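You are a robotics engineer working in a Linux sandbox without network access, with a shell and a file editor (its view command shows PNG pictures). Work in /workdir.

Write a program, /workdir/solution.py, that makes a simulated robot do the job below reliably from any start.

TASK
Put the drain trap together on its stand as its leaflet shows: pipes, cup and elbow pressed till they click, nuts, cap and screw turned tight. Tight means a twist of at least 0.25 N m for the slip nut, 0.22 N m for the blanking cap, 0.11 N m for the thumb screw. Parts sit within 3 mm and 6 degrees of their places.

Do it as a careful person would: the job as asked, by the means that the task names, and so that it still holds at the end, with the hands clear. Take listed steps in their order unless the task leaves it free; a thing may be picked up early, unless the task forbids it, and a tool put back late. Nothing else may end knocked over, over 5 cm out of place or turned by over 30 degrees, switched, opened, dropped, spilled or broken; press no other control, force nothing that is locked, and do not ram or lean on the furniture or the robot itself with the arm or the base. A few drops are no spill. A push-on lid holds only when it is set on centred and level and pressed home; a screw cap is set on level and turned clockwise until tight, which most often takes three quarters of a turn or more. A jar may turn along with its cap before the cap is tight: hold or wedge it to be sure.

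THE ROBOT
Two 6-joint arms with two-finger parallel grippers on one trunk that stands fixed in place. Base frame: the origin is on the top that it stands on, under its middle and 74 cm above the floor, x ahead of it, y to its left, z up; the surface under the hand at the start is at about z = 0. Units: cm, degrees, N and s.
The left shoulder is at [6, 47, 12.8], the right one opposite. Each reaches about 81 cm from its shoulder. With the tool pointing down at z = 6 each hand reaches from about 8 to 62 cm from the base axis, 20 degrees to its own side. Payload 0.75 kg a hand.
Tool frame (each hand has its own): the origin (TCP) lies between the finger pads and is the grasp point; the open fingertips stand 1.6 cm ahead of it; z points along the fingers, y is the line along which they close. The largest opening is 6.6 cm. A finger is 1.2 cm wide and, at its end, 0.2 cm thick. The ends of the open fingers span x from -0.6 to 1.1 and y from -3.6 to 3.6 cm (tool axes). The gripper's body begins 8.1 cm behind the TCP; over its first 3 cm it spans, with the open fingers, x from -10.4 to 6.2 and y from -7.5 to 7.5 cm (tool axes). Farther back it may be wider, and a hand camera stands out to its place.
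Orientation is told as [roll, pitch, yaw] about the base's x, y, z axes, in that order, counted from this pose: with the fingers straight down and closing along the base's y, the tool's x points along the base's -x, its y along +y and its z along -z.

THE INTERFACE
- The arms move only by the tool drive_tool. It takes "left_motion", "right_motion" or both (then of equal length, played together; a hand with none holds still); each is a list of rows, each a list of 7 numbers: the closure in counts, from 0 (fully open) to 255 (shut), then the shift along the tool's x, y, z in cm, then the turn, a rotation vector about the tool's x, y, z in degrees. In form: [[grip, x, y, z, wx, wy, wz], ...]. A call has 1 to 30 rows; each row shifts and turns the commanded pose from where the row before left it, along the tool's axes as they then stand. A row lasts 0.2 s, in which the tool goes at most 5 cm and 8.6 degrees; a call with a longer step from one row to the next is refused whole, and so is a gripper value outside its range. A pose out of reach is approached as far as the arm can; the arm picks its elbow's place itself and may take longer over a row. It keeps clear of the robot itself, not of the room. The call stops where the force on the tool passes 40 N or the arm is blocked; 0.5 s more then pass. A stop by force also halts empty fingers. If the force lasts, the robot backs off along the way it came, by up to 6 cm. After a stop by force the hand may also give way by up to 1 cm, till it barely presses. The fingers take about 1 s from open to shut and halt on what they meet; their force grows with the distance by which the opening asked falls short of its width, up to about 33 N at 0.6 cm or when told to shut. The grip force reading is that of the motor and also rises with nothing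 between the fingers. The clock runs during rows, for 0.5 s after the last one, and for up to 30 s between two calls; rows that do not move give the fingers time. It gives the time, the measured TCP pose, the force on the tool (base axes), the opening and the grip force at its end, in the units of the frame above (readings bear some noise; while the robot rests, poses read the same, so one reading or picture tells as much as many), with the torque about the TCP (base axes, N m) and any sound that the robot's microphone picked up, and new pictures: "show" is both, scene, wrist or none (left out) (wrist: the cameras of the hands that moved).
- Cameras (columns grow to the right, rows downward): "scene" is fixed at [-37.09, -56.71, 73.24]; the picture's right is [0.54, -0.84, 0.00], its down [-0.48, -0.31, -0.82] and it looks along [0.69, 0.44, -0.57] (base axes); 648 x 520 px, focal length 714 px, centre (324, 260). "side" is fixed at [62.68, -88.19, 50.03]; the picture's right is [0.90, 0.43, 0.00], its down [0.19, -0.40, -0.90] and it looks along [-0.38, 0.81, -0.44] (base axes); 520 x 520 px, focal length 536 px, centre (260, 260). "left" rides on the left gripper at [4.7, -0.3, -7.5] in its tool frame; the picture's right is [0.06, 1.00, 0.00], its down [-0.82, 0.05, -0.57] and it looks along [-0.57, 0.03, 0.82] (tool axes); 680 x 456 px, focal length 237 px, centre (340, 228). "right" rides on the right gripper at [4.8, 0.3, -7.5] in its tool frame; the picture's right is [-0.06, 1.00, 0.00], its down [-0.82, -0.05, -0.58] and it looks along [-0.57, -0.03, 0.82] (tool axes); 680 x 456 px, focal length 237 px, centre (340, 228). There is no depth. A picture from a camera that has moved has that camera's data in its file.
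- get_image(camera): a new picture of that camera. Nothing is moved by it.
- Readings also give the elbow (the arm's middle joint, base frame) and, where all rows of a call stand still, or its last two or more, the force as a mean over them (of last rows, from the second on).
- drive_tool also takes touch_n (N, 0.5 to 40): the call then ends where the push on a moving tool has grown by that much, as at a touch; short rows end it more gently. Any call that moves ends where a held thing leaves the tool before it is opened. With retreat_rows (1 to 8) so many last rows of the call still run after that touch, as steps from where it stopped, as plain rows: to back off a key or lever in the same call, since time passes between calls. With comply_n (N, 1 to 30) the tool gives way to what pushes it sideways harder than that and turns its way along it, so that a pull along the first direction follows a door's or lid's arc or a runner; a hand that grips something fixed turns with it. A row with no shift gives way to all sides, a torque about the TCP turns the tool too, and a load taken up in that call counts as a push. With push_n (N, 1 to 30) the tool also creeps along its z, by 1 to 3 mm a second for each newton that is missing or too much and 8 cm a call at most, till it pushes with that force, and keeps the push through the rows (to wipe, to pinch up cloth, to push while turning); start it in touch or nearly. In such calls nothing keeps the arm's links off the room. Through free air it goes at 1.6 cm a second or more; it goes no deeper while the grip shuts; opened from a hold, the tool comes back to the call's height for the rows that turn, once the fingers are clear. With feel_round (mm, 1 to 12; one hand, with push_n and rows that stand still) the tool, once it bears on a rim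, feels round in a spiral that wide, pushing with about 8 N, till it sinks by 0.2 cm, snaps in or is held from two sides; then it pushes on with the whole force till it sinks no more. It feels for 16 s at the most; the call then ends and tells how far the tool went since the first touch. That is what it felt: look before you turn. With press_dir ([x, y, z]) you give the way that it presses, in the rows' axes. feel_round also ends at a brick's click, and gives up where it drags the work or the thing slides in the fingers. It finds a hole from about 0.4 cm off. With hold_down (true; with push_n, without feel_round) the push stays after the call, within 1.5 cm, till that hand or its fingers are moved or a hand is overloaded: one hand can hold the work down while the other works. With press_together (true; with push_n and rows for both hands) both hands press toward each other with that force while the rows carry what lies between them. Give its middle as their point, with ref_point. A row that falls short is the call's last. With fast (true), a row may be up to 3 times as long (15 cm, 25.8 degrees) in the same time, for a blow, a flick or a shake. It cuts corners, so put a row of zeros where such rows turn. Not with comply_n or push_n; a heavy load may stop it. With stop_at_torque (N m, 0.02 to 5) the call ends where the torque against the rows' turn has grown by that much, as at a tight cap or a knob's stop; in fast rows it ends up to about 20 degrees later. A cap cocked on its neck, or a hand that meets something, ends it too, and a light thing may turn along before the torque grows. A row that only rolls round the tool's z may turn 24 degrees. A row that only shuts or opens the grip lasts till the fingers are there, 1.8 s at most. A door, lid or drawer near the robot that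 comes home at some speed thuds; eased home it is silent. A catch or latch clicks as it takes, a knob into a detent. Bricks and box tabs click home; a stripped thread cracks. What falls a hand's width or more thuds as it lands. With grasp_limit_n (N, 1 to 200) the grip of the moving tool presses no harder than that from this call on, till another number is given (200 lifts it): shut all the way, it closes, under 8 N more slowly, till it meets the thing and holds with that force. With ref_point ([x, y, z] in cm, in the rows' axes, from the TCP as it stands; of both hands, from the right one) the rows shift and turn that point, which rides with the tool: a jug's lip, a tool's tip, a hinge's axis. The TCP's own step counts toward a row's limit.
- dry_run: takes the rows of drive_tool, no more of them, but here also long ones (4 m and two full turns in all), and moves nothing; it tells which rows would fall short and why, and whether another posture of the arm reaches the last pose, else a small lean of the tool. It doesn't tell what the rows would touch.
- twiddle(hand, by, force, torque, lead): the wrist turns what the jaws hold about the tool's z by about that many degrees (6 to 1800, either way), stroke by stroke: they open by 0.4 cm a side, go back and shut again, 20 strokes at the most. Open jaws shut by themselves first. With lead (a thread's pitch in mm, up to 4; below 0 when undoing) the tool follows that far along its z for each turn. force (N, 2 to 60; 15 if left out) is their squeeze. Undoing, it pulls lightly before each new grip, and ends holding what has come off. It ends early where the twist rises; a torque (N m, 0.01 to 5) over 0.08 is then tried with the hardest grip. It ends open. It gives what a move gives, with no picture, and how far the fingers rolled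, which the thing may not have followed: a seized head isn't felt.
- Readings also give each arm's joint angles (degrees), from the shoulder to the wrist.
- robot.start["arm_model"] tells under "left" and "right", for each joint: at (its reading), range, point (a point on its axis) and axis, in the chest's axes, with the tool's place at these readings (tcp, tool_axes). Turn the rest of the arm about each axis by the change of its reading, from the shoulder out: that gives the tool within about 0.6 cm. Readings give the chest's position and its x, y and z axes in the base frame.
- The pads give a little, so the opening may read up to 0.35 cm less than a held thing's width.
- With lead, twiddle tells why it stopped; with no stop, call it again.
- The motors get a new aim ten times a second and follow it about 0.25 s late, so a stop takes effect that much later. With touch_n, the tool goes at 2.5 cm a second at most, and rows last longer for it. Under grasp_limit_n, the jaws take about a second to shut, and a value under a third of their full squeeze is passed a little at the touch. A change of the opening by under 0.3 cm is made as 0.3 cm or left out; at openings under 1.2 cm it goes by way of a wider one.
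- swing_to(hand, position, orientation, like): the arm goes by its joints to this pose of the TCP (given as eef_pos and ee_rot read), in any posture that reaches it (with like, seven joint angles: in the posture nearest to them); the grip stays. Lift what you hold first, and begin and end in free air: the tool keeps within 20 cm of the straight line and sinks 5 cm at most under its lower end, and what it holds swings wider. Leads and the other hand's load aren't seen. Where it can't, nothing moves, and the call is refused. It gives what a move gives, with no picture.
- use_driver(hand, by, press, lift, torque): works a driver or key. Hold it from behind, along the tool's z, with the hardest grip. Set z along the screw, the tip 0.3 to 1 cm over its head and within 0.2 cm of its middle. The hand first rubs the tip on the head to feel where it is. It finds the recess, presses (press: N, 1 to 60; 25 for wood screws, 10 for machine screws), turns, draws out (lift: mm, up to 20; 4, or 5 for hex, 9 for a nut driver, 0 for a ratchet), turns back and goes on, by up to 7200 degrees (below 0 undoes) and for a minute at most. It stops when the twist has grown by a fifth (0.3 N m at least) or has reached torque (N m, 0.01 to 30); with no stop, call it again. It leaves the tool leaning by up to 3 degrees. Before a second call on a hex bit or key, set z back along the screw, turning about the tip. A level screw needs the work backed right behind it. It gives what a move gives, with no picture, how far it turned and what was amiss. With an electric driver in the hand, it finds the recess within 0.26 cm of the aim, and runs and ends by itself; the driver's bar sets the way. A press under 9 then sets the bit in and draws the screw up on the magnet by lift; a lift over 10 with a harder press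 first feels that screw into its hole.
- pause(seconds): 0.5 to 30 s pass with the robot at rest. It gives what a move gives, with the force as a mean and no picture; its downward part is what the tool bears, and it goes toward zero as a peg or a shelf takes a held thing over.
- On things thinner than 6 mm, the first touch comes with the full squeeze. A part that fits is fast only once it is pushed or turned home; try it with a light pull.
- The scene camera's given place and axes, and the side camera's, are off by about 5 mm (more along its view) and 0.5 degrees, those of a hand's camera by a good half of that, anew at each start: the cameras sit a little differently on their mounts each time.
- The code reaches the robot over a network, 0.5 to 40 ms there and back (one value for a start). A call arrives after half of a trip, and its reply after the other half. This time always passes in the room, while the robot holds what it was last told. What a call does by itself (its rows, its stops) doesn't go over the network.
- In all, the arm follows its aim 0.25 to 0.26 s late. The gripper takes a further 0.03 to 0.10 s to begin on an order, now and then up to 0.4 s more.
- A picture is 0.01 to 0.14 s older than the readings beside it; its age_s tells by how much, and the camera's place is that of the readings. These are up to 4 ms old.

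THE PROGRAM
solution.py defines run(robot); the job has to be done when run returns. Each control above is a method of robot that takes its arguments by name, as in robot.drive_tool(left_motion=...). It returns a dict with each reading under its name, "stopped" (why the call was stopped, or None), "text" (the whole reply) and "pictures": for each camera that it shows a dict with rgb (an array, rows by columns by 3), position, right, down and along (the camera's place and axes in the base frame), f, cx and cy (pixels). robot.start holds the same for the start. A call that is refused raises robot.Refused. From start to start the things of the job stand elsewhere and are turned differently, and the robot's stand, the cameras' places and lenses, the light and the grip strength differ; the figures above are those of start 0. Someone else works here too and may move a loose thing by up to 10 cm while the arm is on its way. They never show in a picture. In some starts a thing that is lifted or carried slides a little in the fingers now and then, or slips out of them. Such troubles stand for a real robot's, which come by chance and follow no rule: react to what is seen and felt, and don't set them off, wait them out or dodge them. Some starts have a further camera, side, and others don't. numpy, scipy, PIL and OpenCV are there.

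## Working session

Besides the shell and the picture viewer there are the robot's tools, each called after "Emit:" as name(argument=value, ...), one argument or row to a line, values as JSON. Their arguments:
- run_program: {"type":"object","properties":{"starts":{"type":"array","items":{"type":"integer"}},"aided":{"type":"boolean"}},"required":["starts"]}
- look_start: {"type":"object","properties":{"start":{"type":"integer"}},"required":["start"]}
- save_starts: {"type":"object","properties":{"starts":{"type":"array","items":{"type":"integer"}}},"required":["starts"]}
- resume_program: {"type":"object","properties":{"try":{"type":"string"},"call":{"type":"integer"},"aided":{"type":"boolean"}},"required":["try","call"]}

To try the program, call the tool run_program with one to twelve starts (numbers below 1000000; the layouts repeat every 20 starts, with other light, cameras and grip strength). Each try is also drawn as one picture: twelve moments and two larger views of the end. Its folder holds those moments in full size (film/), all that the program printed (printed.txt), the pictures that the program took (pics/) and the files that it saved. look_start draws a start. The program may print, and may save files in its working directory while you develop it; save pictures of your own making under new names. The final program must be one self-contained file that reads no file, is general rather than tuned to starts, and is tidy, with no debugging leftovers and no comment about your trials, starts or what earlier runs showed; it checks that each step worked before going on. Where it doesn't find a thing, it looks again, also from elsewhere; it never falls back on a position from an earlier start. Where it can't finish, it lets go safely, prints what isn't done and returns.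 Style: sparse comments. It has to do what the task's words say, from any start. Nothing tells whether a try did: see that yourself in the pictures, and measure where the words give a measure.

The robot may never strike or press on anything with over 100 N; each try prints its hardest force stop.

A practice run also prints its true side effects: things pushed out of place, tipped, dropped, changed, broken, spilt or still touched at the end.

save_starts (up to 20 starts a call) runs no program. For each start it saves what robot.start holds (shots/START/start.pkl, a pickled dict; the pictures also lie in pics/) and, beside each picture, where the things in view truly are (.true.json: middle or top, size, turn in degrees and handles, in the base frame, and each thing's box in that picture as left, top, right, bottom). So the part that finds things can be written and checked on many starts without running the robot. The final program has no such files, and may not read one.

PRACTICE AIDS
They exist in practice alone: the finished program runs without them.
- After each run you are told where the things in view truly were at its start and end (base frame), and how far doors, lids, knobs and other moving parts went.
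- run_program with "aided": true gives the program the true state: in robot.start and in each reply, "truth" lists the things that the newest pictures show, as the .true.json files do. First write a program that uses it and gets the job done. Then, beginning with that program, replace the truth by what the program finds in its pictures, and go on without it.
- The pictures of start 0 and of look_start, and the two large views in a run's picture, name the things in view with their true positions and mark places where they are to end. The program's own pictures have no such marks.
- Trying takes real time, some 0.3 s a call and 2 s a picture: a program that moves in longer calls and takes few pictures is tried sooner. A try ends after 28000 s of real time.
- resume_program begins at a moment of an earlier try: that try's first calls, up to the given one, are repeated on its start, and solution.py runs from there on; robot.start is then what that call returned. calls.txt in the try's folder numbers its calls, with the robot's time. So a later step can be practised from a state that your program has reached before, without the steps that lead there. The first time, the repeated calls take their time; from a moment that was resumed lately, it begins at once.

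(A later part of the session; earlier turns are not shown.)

```bash
cd /workdir; ls; wc -l src/*.py; ls runs | tail -15; cat dev/lg.sh; cat dev/harness.py
```

```text
dev
pics
runs
shots
show_true.py
solution.py
src
start0
v
   113 src/a_geom.py
   176 src/b_shapes.py
   186 src/c_fit.py
    57 src/d_hand.py
    53 src/e_kin.py
   138 src/f_parts.py
   235 src/g_arm.py
   177 src/h_cell.py
   276 src/i_find.py
   155 src/j_plan.py
   169 src/k_handle.py
   297 src/l_fit.py
   125 src/m_job.py
  2157 total
033_start5
033_start6
033_start7
034_start0
034_start1
034_start10
034_start11
034_start2
034_start3
034_start4
034_start5
034_start6
034_start7
034_start8
034_start9
#!/bin/bash
# lg.sh RUN [pattern]: short log
grep -v '^  File\|^    [ a-z~^]\|Traceback\|checkpoint \(held\|over\|put\)' /workdir/runs/$1*/log.txt | grep "${2:-.}" | sed 's/ seat \[[^]]*\]//; s/  */ /g; s/\[ /[/g; s/drive_tool //; s/(the readings are from after the stop)//' | cut -c1-${3:-190}


# ================= development harness
import pickle,json,glob,time,traceback
np.set_printoptions(precision=2,suppress=True,linewidth=200)
CAP=[2300]
class Timeout(Exception): pass
class Spy:
    def __init__(s,robot,n=0):
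        s.r,s.n,s.start,s.Refused,s.t,s.truth=robot,n,robot.start,robot.Refused,0,None
    def __getattr__(s,name):
        def call(**k):
            s.n+=1
            if s.t>CAP[0]: raise Timeout()
            try: r=getattr(s.r,name)(**k)
            except s.Refused as e: LOG.write('   #%d %s REFUSED %s\n'%(s.n,name,str(e)[:300]));raise
            s.t=r.get('t',s.t)
            if r.get('truth'): s.truth=r['truth']
            o={a:b for a,b in k.items() if 'motion' not in a and a not in('hand','seconds','stop_at_torque','press_dir','show','grasp_limit_n','position','orientation','like')}
            extra=[l for l in r.get('text','').split('\n') if not l.startswith(('left_','right_','t:','chest')) and 'joints allow a turn' not in l and not l.startswith('stops so far')]
            if name!='get_image' and (extra or o): LOG.write('   #%d t%.0f %s %s: %s\n'%(s.n,s.t,name,o or '',' | '.join(extra).replace('; the commanded pose is now the measured one','')[:500]));LOG.flush()
            return r
        return call
LOG=open('log.txt','w');VIEWS=open('views.pkl','wb');JOB=[None]
def note(*words):
    out=[];rec={}
    if isinstance(words[-1],Part):
        tell(JOB[0],words[-1],' '.join('%.0f'%w if isinstance(w,float) else str(w) for w in words[:-1]))
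        if words[0]=='step': LOG.write('== step done %s at t %.0f cpu %.0f\n'%(words[-1].name,JOB[0].robot.t,time.process_time()))
        return
    for w in words:
        if isinstance(w,View): rec['view']=w;out.append('sure %.2f'%getattr(w,'sure',0))
        elif isinstance(w,Fit): rec['fit']=w;out.append('score %.2f n%d'%(w.score,w.count))
        elif isinstance(w,dict) and 'text' in w: out.append('F %s %s'%(w['left_finger_force'],w['right_finger_force']))
        elif isinstance(w,np.ndarray) and w.shape==(6,) and words[0]!='snug': out.append('%s %s'%(w[:3].round(2),(w[3:]/DEG).round(1)))
        elif isinstance(w,(float,np.floating)): out.append('%.2f'%w)
        else: out.append(str(w))
    job=JOB[0];LOG.write('#%d '%job.robot.n+' '.join(out)+'\n');LOG.flush()
    if 'view' in rec:
        v=rec['view'];pickle.dump(dict(n=job.robot.n,words=[w for w in words if isinstance(w,str)],png=cv2.imencode('.jpg',v.rgb,[1,95,cv2.IMWRITE_JPEG_SAMPLING_FACTOR,cv2.IMWRITE_JPEG_SAMPLING_FACTOR_444])[1],arm=v.arm.name,wood=v.arm.wood,T=v.T,free=np.packbits(v.free),f=v.f,c=v.c,sure=getattr(v,'sure',0),
            fit=rec['fit'].T if 'fit' in rec else None,score=rec['fit'].score if 'fit' in rec else 0,tools={a.name:(a.tool,a.gap) for a in job.arms},parts=[(p.T,p.done,p.placed,p.in_hand) for p in job.parts]),VIEWS);VIEWS.flush()
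def checkpoint(job,tag):
    keep=lambda d:{k:v for k,v in d.items() if k not in('robot','held','sounds')}
    st={k:v for k,v in job.robot.start.items() if k!='truth'}
    if not os.path.exists('start.pkl'): pickle.dump(st,open('start.pkl','wb'))
    pickle.dump(dict(n=job.robot.n,arms=[keep(a.__dict__) for a in job.arms],held=[job.parts.index(a.held) if a.held else None for a in job.arms],
        parts=[{k:v for k,v in p.__dict__.items() if k in STATE} for p in job.parts],base=job.fixed[-1][1]@inv(job.fixed[-1][0].at)),open('ck_%s.pkl'%tag,'wb'))
    LOG.write('== checkpoint %s at call %d, t %.0f, cpu %.0f\n'%(tag,job.robot.n,job.robot.t,time.process_time()));LOG.flush()
STATE=('T','in_hand','done','placed','clicked')
def begin(robot,make,resume=None):
    spy=Spy(robot)
    if resume:
        run_,tag=resume;ck=pickle.load(open('/workdir/runs/%s/ck_%s.pkl'%(run_,tag),'rb'));spy.start=pickle.load(open('/workdir/runs/%s/start.pkl'%run_,'rb'))
    job=JOB[0]=make(spy)
    if resume:
        spy.n=ck['n']
        for a,d,h in zip(job.arms,ck['arms'],ck['held']): a.__dict__.update({'adrift':True,**d});a.held=None if h is None else job.parts[h]
        for p,d in zip(job.parts,ck['parts']): p.__dict__.update({k:v for k,v in d.items() if k!='seat' or d['done']})
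        feet=[rod(a.shoulder*[1,1,0],a.shoulder*[1,1,.2],11) for a in job.arms]
        job.fixed=job.fixed+place([rod((0,0,0),(0,0,12),7),rod((0,0,6),(-22,0,60),4)]+feet,ck['base'])
    return job
def truth_of(s):
    out=[]
    for f in glob.glob(f'/workdir/shots/{s%20}/pics/*.true.json'):
        j=json.load(open(f))
        for t in (j if isinstance(j,list) else j['things']):
            if not any(o['name']==t['name'] and o['centre']==t['centre'] for o in out): out.append(t)
    by={t['name']:np.array(t['centre']) for t in out}
    c=(by['waste gasket']-[-3.5,20,0] if 'waste gasket' in by else by['trap stand'])*[1,1,0]
    return [dict(t,centre=np.array(t['centre'])-c) for t in out],c
START=int(os.getcwd().split('start')[-1].split('_')[0]) if 'start' in os.getcwd() else int(os.environ.get('START',7))
def tell(job,part,tag=''):
    c=truth_of(START)[1]
    held=next((a for a in job.arms if a.held is part),None)
    if tag.startswith('!') and job.robot.truth and held: job.robot.get_image(camera=held.name)
    T=held.tool@part.in_hand if held else part.T
    ts=[dict(t,centre=t['centre']-c) for t in job.robot.truth or [] if t['name']==part.name]
    if tag.startswith('found') and not any(p.placed for p in job.parts): ts=ts or [t for t in truth_of(START)[0] if t['name']==part.name]+ts
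    if tag.startswith('found'): ts=[t for t in truth_of(START)[0] if t['name']==part.name]
    if T is None: return note('TRUE',tag,part.name,'unknown',*[t['centre'] for t in ts],'')
    if not ts: return note('TRUE',tag,part.name,'believed',T[:3,3],'')
    t=min(ts,key=lambda t:norm(t['centre']-T[:3,3]))
    note('TRUE',tag,part.name,t['centre'],'tilt',t['tilt'],'yaw',t['yaw'],'believed',T[:3,3],'tilt %.0f'%(angle(T[:3,2],EZ)/DEG))
MOVES=open('moves.pkl','wb');_follow=Arm.follow
def _logged(self,path,rest=0,**o):
    e=dict(arm=self.name,n=self.robot.n,q0=self.q.copy(),aim0=self.aim.copy(),slack=self.slack.copy(),path=np.asarray(path)-self.state[:6],rest=rest,o=o,adrift=self.adrift,t0=self.robot.t)
    r=_follow(self,path,rest,**o);e.update(q1=self.q.copy(),aim1=self.aim.copy(),t1=self.robot.t,stopped=r['stopped'],force=self.force,torque=r[self.name+'_torque']);pickle.dump(e,MOVES);MOVES.flush();return r
Arm.follow=_logged
def guarded(f):
    def run(robot):
        try: f(robot)
        except Timeout: print('TIMEOUT; open:',[p.name for p in JOB[0].parts if not p.finished()])
        except Exception: t=traceback.format_exc();LOG.write(t[-900:]);LOG.flush();print(t.strip().split('\n')[-1])
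    return run
```

```bash
cd /workdir; cat src/l_fit.py src/m_job.py
```

```text
# ---------------------------------------------------------------- fitting parts

PECKS = [np.zeros(3)] + [np.array([math.cos(a * DEG), math.sin(a * DEG), 0]) for a in (0, 180, 60, 240, 120, 300)]


class Fitter(Handler):
    def at_stand(self, arm):
        self.park(self.other(arm))
        self.landmarks, self.host = STAND, None
        arm.loosen()

    def height(self, arm):
        return (arm.tool @ arm.held.in_hand)[2, 3] - arm.held.seat[2, 3]

    def over(self, arm, seat, height):
        """The tool pose that has the held part at a height over its seat."""
        return arm.leaned(shifted(seat, height * EZ) @ inv(arm.held.in_hand), apply(arm.held.in_hand, -arm.held.half * EZ))

    def hover(self, arm, seat, height):
        arm.settle(self.over(arm, seat, height), 0.07, apply(arm.held.in_hand, -arm.held.half * EZ), (1, 1, 0.3))

    def size_up(self, arm, seat):
        """Holds the part beside its seat, where the camera sees both whole; gives the seat as it is seen."""
        part, host = arm.held, arm.held.host
        self.at_stand(arm)
        ahead, far = unit((seat @ inv(part.in_hand))[:3, 0] * [1, 1, 0]), 2.4 + 0.5 * part.radius
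        options = [(self.over(arm, shifted(seat, far * (side * cross(EZ, ahead) - back * ahead)), part.lift + up), 0.25 * up + 1.5 * (1 - back))
                   for side in (-1, 1) for back in (1, 0.3) for up in (0.5, 2, 4)]
        tools = np.array([T for T, _ in options])
        joints = arm.inverse(tools)
        cost = [extra + 6 * apart(T, seat @ inv(part.in_hand))[1] for T, extra in options] + 3 * np.exp(-self.free(arm, joints, self.obstacles(arm)) / 0.7)
        self.travel(arm, tools[np.argmin(cost + 20 * (arm.room(joints) < 0))])
        arm.glide(arm.tool, rest=1)
        view = self.check_hold(arm)
        if not host:
            return seat
        blockers = SCREENS + STAND + self.part_solids([host]) + part.solids(arm.tool @ part.in_hand)
        fit = search([view], edges_for(host.shapes, blockers), host.T, spread((0.12, 0.12, 0.04), 0.4), 600, 2, 3)
        note("host", host.name, view, fit, fit.T[:3, 3] - host.seat[:3, 3])
        if fit.score > 0.3:
            host.T, self.host = pose(np.r_[fit.T[:2, 3], host.T[2, 3]], host.T[:3, :3]), host
        return shifted(seat, (host.T[:3, 3] - host.seat[:3, 3]) * [1, 1, 0] * (fit.score > 0.3))

    def aim_over(self, arm, seat):
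        part = arm.held
        self.travel(arm, self.over(arm, seat, part.lift + 0.2))
        for count in range(3):
            self.check_hold(arm, True)
            off = norm((apply(arm.tool @ part.in_hand, -part.half * EZ) - seat[:3, 3])[:2])
            self.hover(arm, seat, part.lift - 0.5)
            if count and off < 0.12:
                break

    def lower(self, arm, seat, goal, caught=0.55):
        """Takes the held part straight down to a height over its seat; gives how far it stays short."""
        for height in np.linspace(self.height(arm), goal, int(abs(self.height(arm) - goal) / 0.7) + 2)[1:]:
            reply = arm.glide(self.over(arm, seat, height), 0.5, rest=2, touching=height < arm.held.lift - 0.9)
            note("down", height, (arm.tool @ arm.held.in_hand)[:3, 3] - seat[:3, 3], arm.force)
            if reply["stopped"] or self.height(arm) > height + caught:
                break
        return self.height(arm) - goal

    def peck(self, arm, seat, depth, radius):
        """Tries places round the seat till the held part dips past the rim; gives the place where it did."""
        part = arm.held
        for way in PECKS:
            place = shifted(seat, radius * way)
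            if way.any():
                arm.glide(shifted(arm.tool, 0.5 * EZ), 0.5, rest=1)
                self.hover(arm, place, part.rim + 0.4)
            if self.lower(arm, place, part.rim - depth) < 0.55 * depth:
                return place
        raise Trouble("the %s does not find its way in" % part.name)

    def press(self, arm, force, rows=12, **options):
        """Pushes straight down; tells whether something clicked."""
        heard = len(self.sounds)
        arm.send([[arm.grip] + [0] * 6] * rows, push_n=force, press_dir=(-arm.tool[2, :3]).tolist(), **options)
        note("pressed", force, options, self.height(arm) if arm.held else arm.tool[2, 3], arm.force)
        return "snap" in self.sounds[heard:]

    def push_in(self, arm, seat):
        """Presses the held part home, as hard as the fingers can without its sliding in them."""
        part, heard = arm.held, len(self.sounds)
        if part.slender:
            self.lower(arm, self.peck(arm, seat, 0.65, 0.2), 0.1)
        elif self.lower(arm, seat, part.rim - 0.6) > 0.3:
            self.press(arm, 12, feel_round=3)
        for force, rows in ((16, 8), (19, 5), (22, 4)):
            if "snap" not in self.sounds[heard:] and -0.35 < self.height(arm) < part.rim - 0.25:
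                self.press(arm, force, rows)
        part.clicked = "snap" in self.sounds[heard:]
        arm.loosen()
        return part.clicked or self.height(arm) < part.rim - 0.3

    def start_thread(self, arm, seat):
        """Sets the tip of the held screw into its hole and turns it till the thread holds it."""
        part = arm.held
        place = self.peck(arm, seat, 0.6, 0.14)
        before, sweep = self.height(arm), LIMITS[5, 1] - arm.q[5] - 8 * DEG
        note("!touch", part)
        path = [self.over(arm, place @ pose(R=turns(2, -a)), before - 0.25 - 0.03 * a) for a in np.arange(0, sweep, 8 * DEG)]
        reply = arm.follow(arm.inverse(np.array(path)), rest=2, touching=True, stop_at_torque=0.12)
        note("started", sweep / DEG, before, self.height(arm), arm.force, arm.twist)
        note("!started", part)
        return reply["stopped"] or self.height(arm) < part.rim - 0.45

    def set_in(self, arm, seat):
        """Takes the held part from over its seat down into it; tells whether it got there."""
        part = arm.held
        if part.kind == "push":
            return self.push_in(arm, seat)
        if part.slender:
            return self.start_thread(arm, seat)
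        goal = part.start - 0.1
        if part.sink:
            goal = part.start + 0.05 - part.half - apply(inv(part.in_hand), hand_balls(0)[0])[:, 2].min()
        for _ in range(2 if part.rim else 1):
            if self.lower(arm, seat, goal) > 0.4 and part.kind != "ring":
                self.press(arm, 8, feel_round=3)
                seat = shifted(seat, (apply(arm.tool @ part.in_hand, -part.half * EZ) - seat[:3, 3]) * [1, 1, 0])
        self.check_hold(arm, True)
        T = arm.tool @ part.in_hand
        off, tilt = norm(apply(T, -part.half * EZ)[:2] - part.seat[:2, 3]), angle(T[:3, 2], EZ)
        note("set", self.height(arm) - goal, off, tilt / DEG)
        return self.height(arm) - goal < part.leeway and off < 0.5 and tilt < 12 * DEG

    def put(self, part):
        """Fetches a part, sets it in its place, lets go and looks at how it sits."""
        grips = Grips(self, part)
        arm, seat = self.fetch(grips)
        note("held", part)
        before = part.in_hand
        seat = self.size_up(arm, seat)
        if not alike(part, before, part.in_hand, 2) and np.isinf(grips.seat_costs(arm, inv(part.in_hand)[None], np.array([arm.gap + 0.1])).min()):
            raise Trouble("the %s has slid in the fingers" % part.name)
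        self.aim_over(arm, seat)
        if not self.set_in(arm, seat):
            raise Trouble("the %s does not go in" % part.name)
        note("!down", part)
        arm.relax()
        part.T = shifted(seat, min(part.start, 1) * EZ)
        self.let_go(arm, part, 0.95 if part.sink else 1.2, part.lift - part.start + 2)
        if not self.review(part, self.look(arm)):
            raise Trouble("the %s does not sit in its place" % part.name)
        note("put", part)

    def spy(self, part, view, T):
        """Fits a part in a picture near a pose on the trap; fit.seen tells whether it is there."""
        scene = STAND + SCREENS + self.part_solids([part])
        edges_of = edges_for(part.shapes, scene + self.prepare(view).hidden_by)
        fits = [search([view], edges_of, T, spread((0.18, 0.18, 0.45), 3), 1500, 3)]
        if part.name == "pipe seal":
            shoulder = shifted(part.seat, (part.start - 1.4) * EZ)
            hooked = [shoulder @ pose(R=turns(2, a) @ turns(1, tilt * DEG)) for a in np.arange(8) * math.pi / 4 for tilt in (8, 22)]
            fits = [refine([view], edges_of, start, spread(0.2, 5)) for start in hooked + [part.seat]]
        for fit in fits:
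            fit.merit = evidence(part, fit, view, scene)
        fit = max(fits, key=lambda fit: fit.merit)
        fit.seen = fit.count > 20 and (fit.score > 0.3 and fit.merit > 2 or fit.score > 0.45 and part.colour not in VIVID and fit.merit > -4)
        note("spy", view.arm.name, part.name, view, fit, fit.merit, fit.T[:3, 3] - part.seat[:3, 3], angle(fit.T[:3, 2], EZ) / DEG)
        return fit

    def review(self, part, view=None):
        """Looks, if need be from several sides, whether a part is on its place, and notes what is found."""
        T, views, astray = shifted(part.seat, 0 if part.done else min(part.start, 1) * EZ), [], []
        T = T if part.T is None else pose(T[:3, 3], part.T[:3, :3] if len(part.spins) == 1 else None)
        part.T, part.placed = T, True
        for _ in range(3):
            views.append(view or self.sight(T[:3, 3], 13, (15, 40), views))
            fit, view = self.spy(part, views[-1], T), None
            off, tilt = fit.T[:3, 3] - part.seat[:3, 3], angle(fit.T[:3, 2], EZ)
            high = 1.3 if part.torque else 0.45 if part.kind == "lay" else 0.9
            if fit.seen and (part.name == "pipe seal" or norm(off[:2]) < 0.5 + 0.2 * bool(part.sink) and off[2] < high and tilt < (25 if part.torque else 10) * DEG):
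                part.T = fit.T
                return True
            astray += [fit.T] if fit.seen else []
            if len(astray) == 2:
                break
        part.T = astray[-1] if astray else None
        part.placed = part.clicked = part.done = False
        return False

    def from_above(self, part, G, opening, sweeping=False, spins=range(0, 360, 15)):
        """The arm and the spin of the grip G along a fitted part's axis, and how far that grip can turn on."""
        G, best = np.array([pose(R=turns(2, -a * DEG)) @ G for a in spins]), (np.inf,)
        solids = self.obstacles(but=[part] + self.above(part))
        for graze, arm in itertools.product((0, 0.3), self.arms):
            tools = [np.array([arm.leaned(T @ g) for g in G]) for T in (part.T, pose(part.seat[:3, 3], part.T[:3, :3]))]
            cost = np.maximum(*[rate(self, arm, T, np.full(len(G), opening), solids, None, graze) for T in tools])
            cost += 20 * angle(tools[1][0, :3, 2], -part.T[:3, 2]) + 20 * graze
            roll = arm.inverse(tools[0])[:, 5]
            for first, n in itertools.product(range(len(G)), range(3, 18) if sweeping else (0,)):
                span = (first + np.arange(n + 1)) % len(G)
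                value = cost[span].max() + 2.0 / max(n, 1)
                if roll[span[-1]] >= roll[first] and value < best[0]:
                    best = value, arm, G[first], n * 15
        if not np.isfinite(best[0]):
            raise Trouble("no hand reaches the %s from above" % part.name)
        return best[1:]

    def above(self, part):
        """The parts that lie on this one."""
        return [other for other in self.parts if other.placed and other.kind != "push" and other.seat[2, 3] > part.seat[2, 3] + 1
                and other.host and part in (other.host, other.host.host)]

    def come_down(self, arm, T, gap):
        """Brings the empty fingers to a pose on the trap from above."""
        self.at_stand(arm)
        arm.opening, arm.grip = gap, counts(gap)
        self.travel(arm, arm.leaned(shifted(T, 3.5 * EZ)))
        for back in (1.6, 0):
            self.look(arm)
            arm.settle(arm.leaned(shifted(T, back * EZ)), 0.08, 1.5 * EZ, (1, 1, 0.3))

    def press_home(self, part):
        """Presses on a fitted part with the fingertips."""
        height, gap, closing = part.top
        height += 0.8 * bool(self.above(part) and not closing)
        part.T = pose(part.seat[:3, 3], part.seat[:3, :3])
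        arm, G, _ = self.from_above(part, pose((0, 0, height - part.half + (2.0 if closing else 2.4)), DOWN) @ pose((-0.33, 0, 0)), gap + 0.3)
        self.come_down(arm, part.T @ G, gap)
        if closing:
            arm.fingers(0, 10)
        part.clicked = self.press(arm, 28)
        arm.relax()
        self.let_go(arm, part, 0.8 * closing, 4)
        arm.loosen()
        if not self.above(part) and not self.review(part, self.look(arm)) or not part.clicked and part.T[2, 3] - part.seat[2, 3] > 0.3:
            raise Trouble("the %s does not click home" % part.name)

    def centre(self, part):
        """Nudges a ring that lies off its middle, with a fingertip on either side of it."""
        for count in range(4):
            off = (part.T[:3, 3] - part.host.T[:3, 3]) * [1, 1, 0]
            note("centre", off, part)
            if norm(off) < 0.15 + 0.03 * count and angle(part.T[:3, 2], EZ) < 4.5 * DEG:
                return
            part.T = pose(part.T[:3, 3], turns(2, math.atan2(-off[0], off[1])))
            arm, G, _ = self.from_above(part, pose((0, 0, part.seat[2, 3] - part.T[2, 3] + 1.05), DOWN) @ pose((-0.33, 0, 0)), OPEN, spins=(0, 180))
            self.come_down(arm, shifted(part.T @ G, -0.3 * off), OPEN)
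            arm.settle(arm.leaned(shifted(part.T @ G, -off)), 0.07, 1.5 * EZ, (1, 1, 0.3))
            arm.fingers(0, 4)
            note("caliper", arm.gap)
            self.let_go(arm, part, 1.2, 4)
            if not self.review(part, self.look(arm)):
                break
        raise Trouble("the %s does not lie in the middle" % part.name)

    def stroke(self, arm, part, sweep):
        """Turns the held part on by up to sweep degrees; tells whether it has come tight."""
        arm.glide(shifted(arm.tool, -0.15 * EZ), touching=True)
        start, below = arm.q[5], self.height(arm)
        reply = arm.roll(max(sweep, 6), 12 if below > 0.45 else 6, stop_at_torque=0.07 + 0.3 * part.torque)
        note("stroke", (arm.q[5] - start) / DEG, self.height(arm), arm.force, arm.twist)
        twists = []
        while reply["stopped"] and len(twists) < 14 and arm.room(arm.joints) > -3 * DEG:
            arm.roll(*[1.5 if max(twists, default=0) < 0.8 * part.torque else 0.7] * 2)
            twists.append(arm.twist)
            if len(twists) > 1 and sum(twists[-2:]) / 2 > 1.25 * part.torque + 0.06:
                break
        note("snug", np.array(twists))
        arm.relax()
        return len(twists) > 1 and sum(twists[-2:]) / 2 > 1.25 * part.torque + 0.06

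    def tighten(self, part):
        F, width, depth = part.holds[0]
        part.T, opening = shifted(part.seat, np.clip(part.T[:3, 3] - part.seat[:3, 3], (-0.2, -0.2, 0), (0.2, 0.2, 1.3))), min(width + 1.3, OPEN)
        arm, G, sweep = self.from_above(part, F @ pose((0, 0, depth), DOWN), opening, True)
        self.at_stand(arm)
        self.grab(arm, part, G, width, opening)
        for _ in range(int(2400 / sweep) + 3):
            start = arm.q[5]
            tight = self.stroke(arm, part, sweep)
            part.T, arm.held = pose((arm.tool @ part.in_hand)[:3, 3]), None
            arm.fingers(min(arm.gap + 1.1, OPEN))
            if tight:
                break
            arm.roll((start - arm.aim[5]) / DEG, 20)
            arm.loosen()
            fit = self.watch(arm, part, spread(0.15, 1.5))
            part.T = pose(fit.T[:3, 3]) if fit.score > 0.2 else part.T
            note("turning", part)
            arm.settle(arm.leaned(part.T @ G), 0.15, tries=3)
            arm.relax()
            arm.fingers(0)
            if abs(arm.gap - width) > 0.6:
                raise Trouble("the fingers missed the " + part.name)
            arm.hold(part, inv(arm.tool) @ part.T)
        self.let_go(arm, part, 0, part.lift + 1)
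        arm.loosen()
        seated = self.review(part, self.look(arm))
        note("tight", part)
        if not tight or not seated or part.T[2, 3] - part.seat[2, 3] > 0.45:
            raise Trouble("the %s does not come down tight" % part.name)


# ---------------------------------------------------------------- the job

class Job(Fitter):
    def steps(self):
        """The leaflet's order. Both nuts go on before either is turned, as they take the seals down."""
        washer, long_pipe, short_pipe, cap, seal, other_seal, nut, other_nut, cup, elbow, gasket, flange, screw, dome = self.parts
        return [(self.place, washer), (self.click, long_pipe), (self.click, short_pipe), (self.screw_on, cap), (self.place, seal),
                (self.place, other_seal), (self.place, nut), (self.place, other_nut), (self.screw_on, nut), (self.screw_on, other_nut),
                (self.click, cup), (self.click, elbow), (self.lay_true, gasket), (self.place, flange), (self.screw_on, screw), (self.place, dome)]

    def stacks(self):
        return [[part for part in self.parts if norm((part.seat[:3, 3] - mouth)[:2]) < 1] for mouth in (BRANCH, INLET, OUTLET)]

    def empty_hands(self, but=None):
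        for arm in self.arms:
            if arm.held and arm.held is not but:
                self.lay_down(Grips(self, arm.held), arm)

    def place(self, part):
        if part.placed:
            return
        if all(arm.held is not part for arm in self.arms):
            if part.T is None:
                self.survey()
            self.choose_twin(part)
            if part.T is None and self.review(part):
                return
            if part.T is None:
                raise Trouble("the %s is not to be found" % part.name)
        self.put(part)

    def choose_twin(self, part):
        """Of two like parts, the inlet gets the one that lies on its side."""
        for twin in self.parts:
            if twin.name == part.name and twin is not part and not twin.placed and twin.T is not None:
                if part.T is None or (twin.T[1, 3] - part.T[1, 3]) * (part.seat[1, 3] - twin.seat[1, 3]) > 0:
                    part.T, twin.T = twin.T, part.T

    def click(self, part):
        self.place(part)
        if not part.clicked:
            self.press_home(part)
        part.T, part.done = pose(part.seat[:3, 3], turns(2, math.atan2(part.T[1, 0], part.T[0, 0]))), True

    def screw_on(self, part):
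        self.place(part)
        self.tighten(part)
        part.T, part.done = part.seat.copy(), True

    def lay_true(self, part):
        self.place(part)
        self.centre(part)
        part.T, part.done = pose(np.r_[part.T[:2, 3], part.seat[2, 3]]), True

    def audit(self):
        """Looks whether the top part of each stack is still there; after a pop, the push fits are pressed again."""
        popped = "pop" in self.sounds
        self.sounds.clear()
        self.landmarks, self.host = STAND, None
        for stack in self.stacks():
            for part in reversed(stack):
                if part.placed:
                    T = part.T
                    if self.review(part):
                        part.T = T if part.done else part.T
                        break
            fitted = [part for part in stack if part.done and part.kind == "push"]
            if popped and fitted:
                fitted[-1].clicked = fitted[-1].done = False

    def recover(self, count):
        for arm in sorted(self.arms, key=lambda arm: bool(arm.held)):
            self.withdraw(arm)
        if count % 3 == 0:
            self.empty_hands()
            self.sounds.append("doubt")

    def work(self):
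        """Always takes the first step that is still open, and tries it again where it fails."""
        failures, failed = {part: 0 for part in self.parts}, None
        while True:
            part = failed
            try:
                if failed:
                    self.recover(failures[failed])
                if set(self.sounds) - {"snap"}:
                    self.audit()
                step, part = next(((step, part) for step, part in self.steps() if not (part.placed if step == self.place else part.done)), (None, None))
                if not step:
                    return
                self.empty_hands(but=part)
                step(part)
                note("step", part)
                failed = None
            except (Trouble, self.robot.Refused) as trouble:
                print("Trouble: %s." % trouble)
                failed = part or self.parts[-1]
                note("TROUBLE", str(trouble), failed)
                failures[failed] += 1
                if failures[failed] > 10:
                    raise Trouble("the %s could not be fitted" % failed.name)
                if failures[failed] % 4 == 0 and not failed.placed:
                    failed.T = None

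    def stand_clear(self):
        for arm in self.arms:
            try:
                self.withdraw(arm)
                if arm.held:
                    self.lay_down(Grips(self, arm.held), arm)
                self.park(arm)
            except (Trouble, self.robot.Refused) as trouble:
                print("While standing clear: %s." % trouble)


def run(robot):
    job = Job(robot)
    try:
        job.find_stand()
        job.work()
    except Trouble as trouble:
        print("Stopped: %s. Not done: %s." % (trouble, ", ".join(part.name for part in job.parts if not part.finished())))
    job.stand_clear()
```

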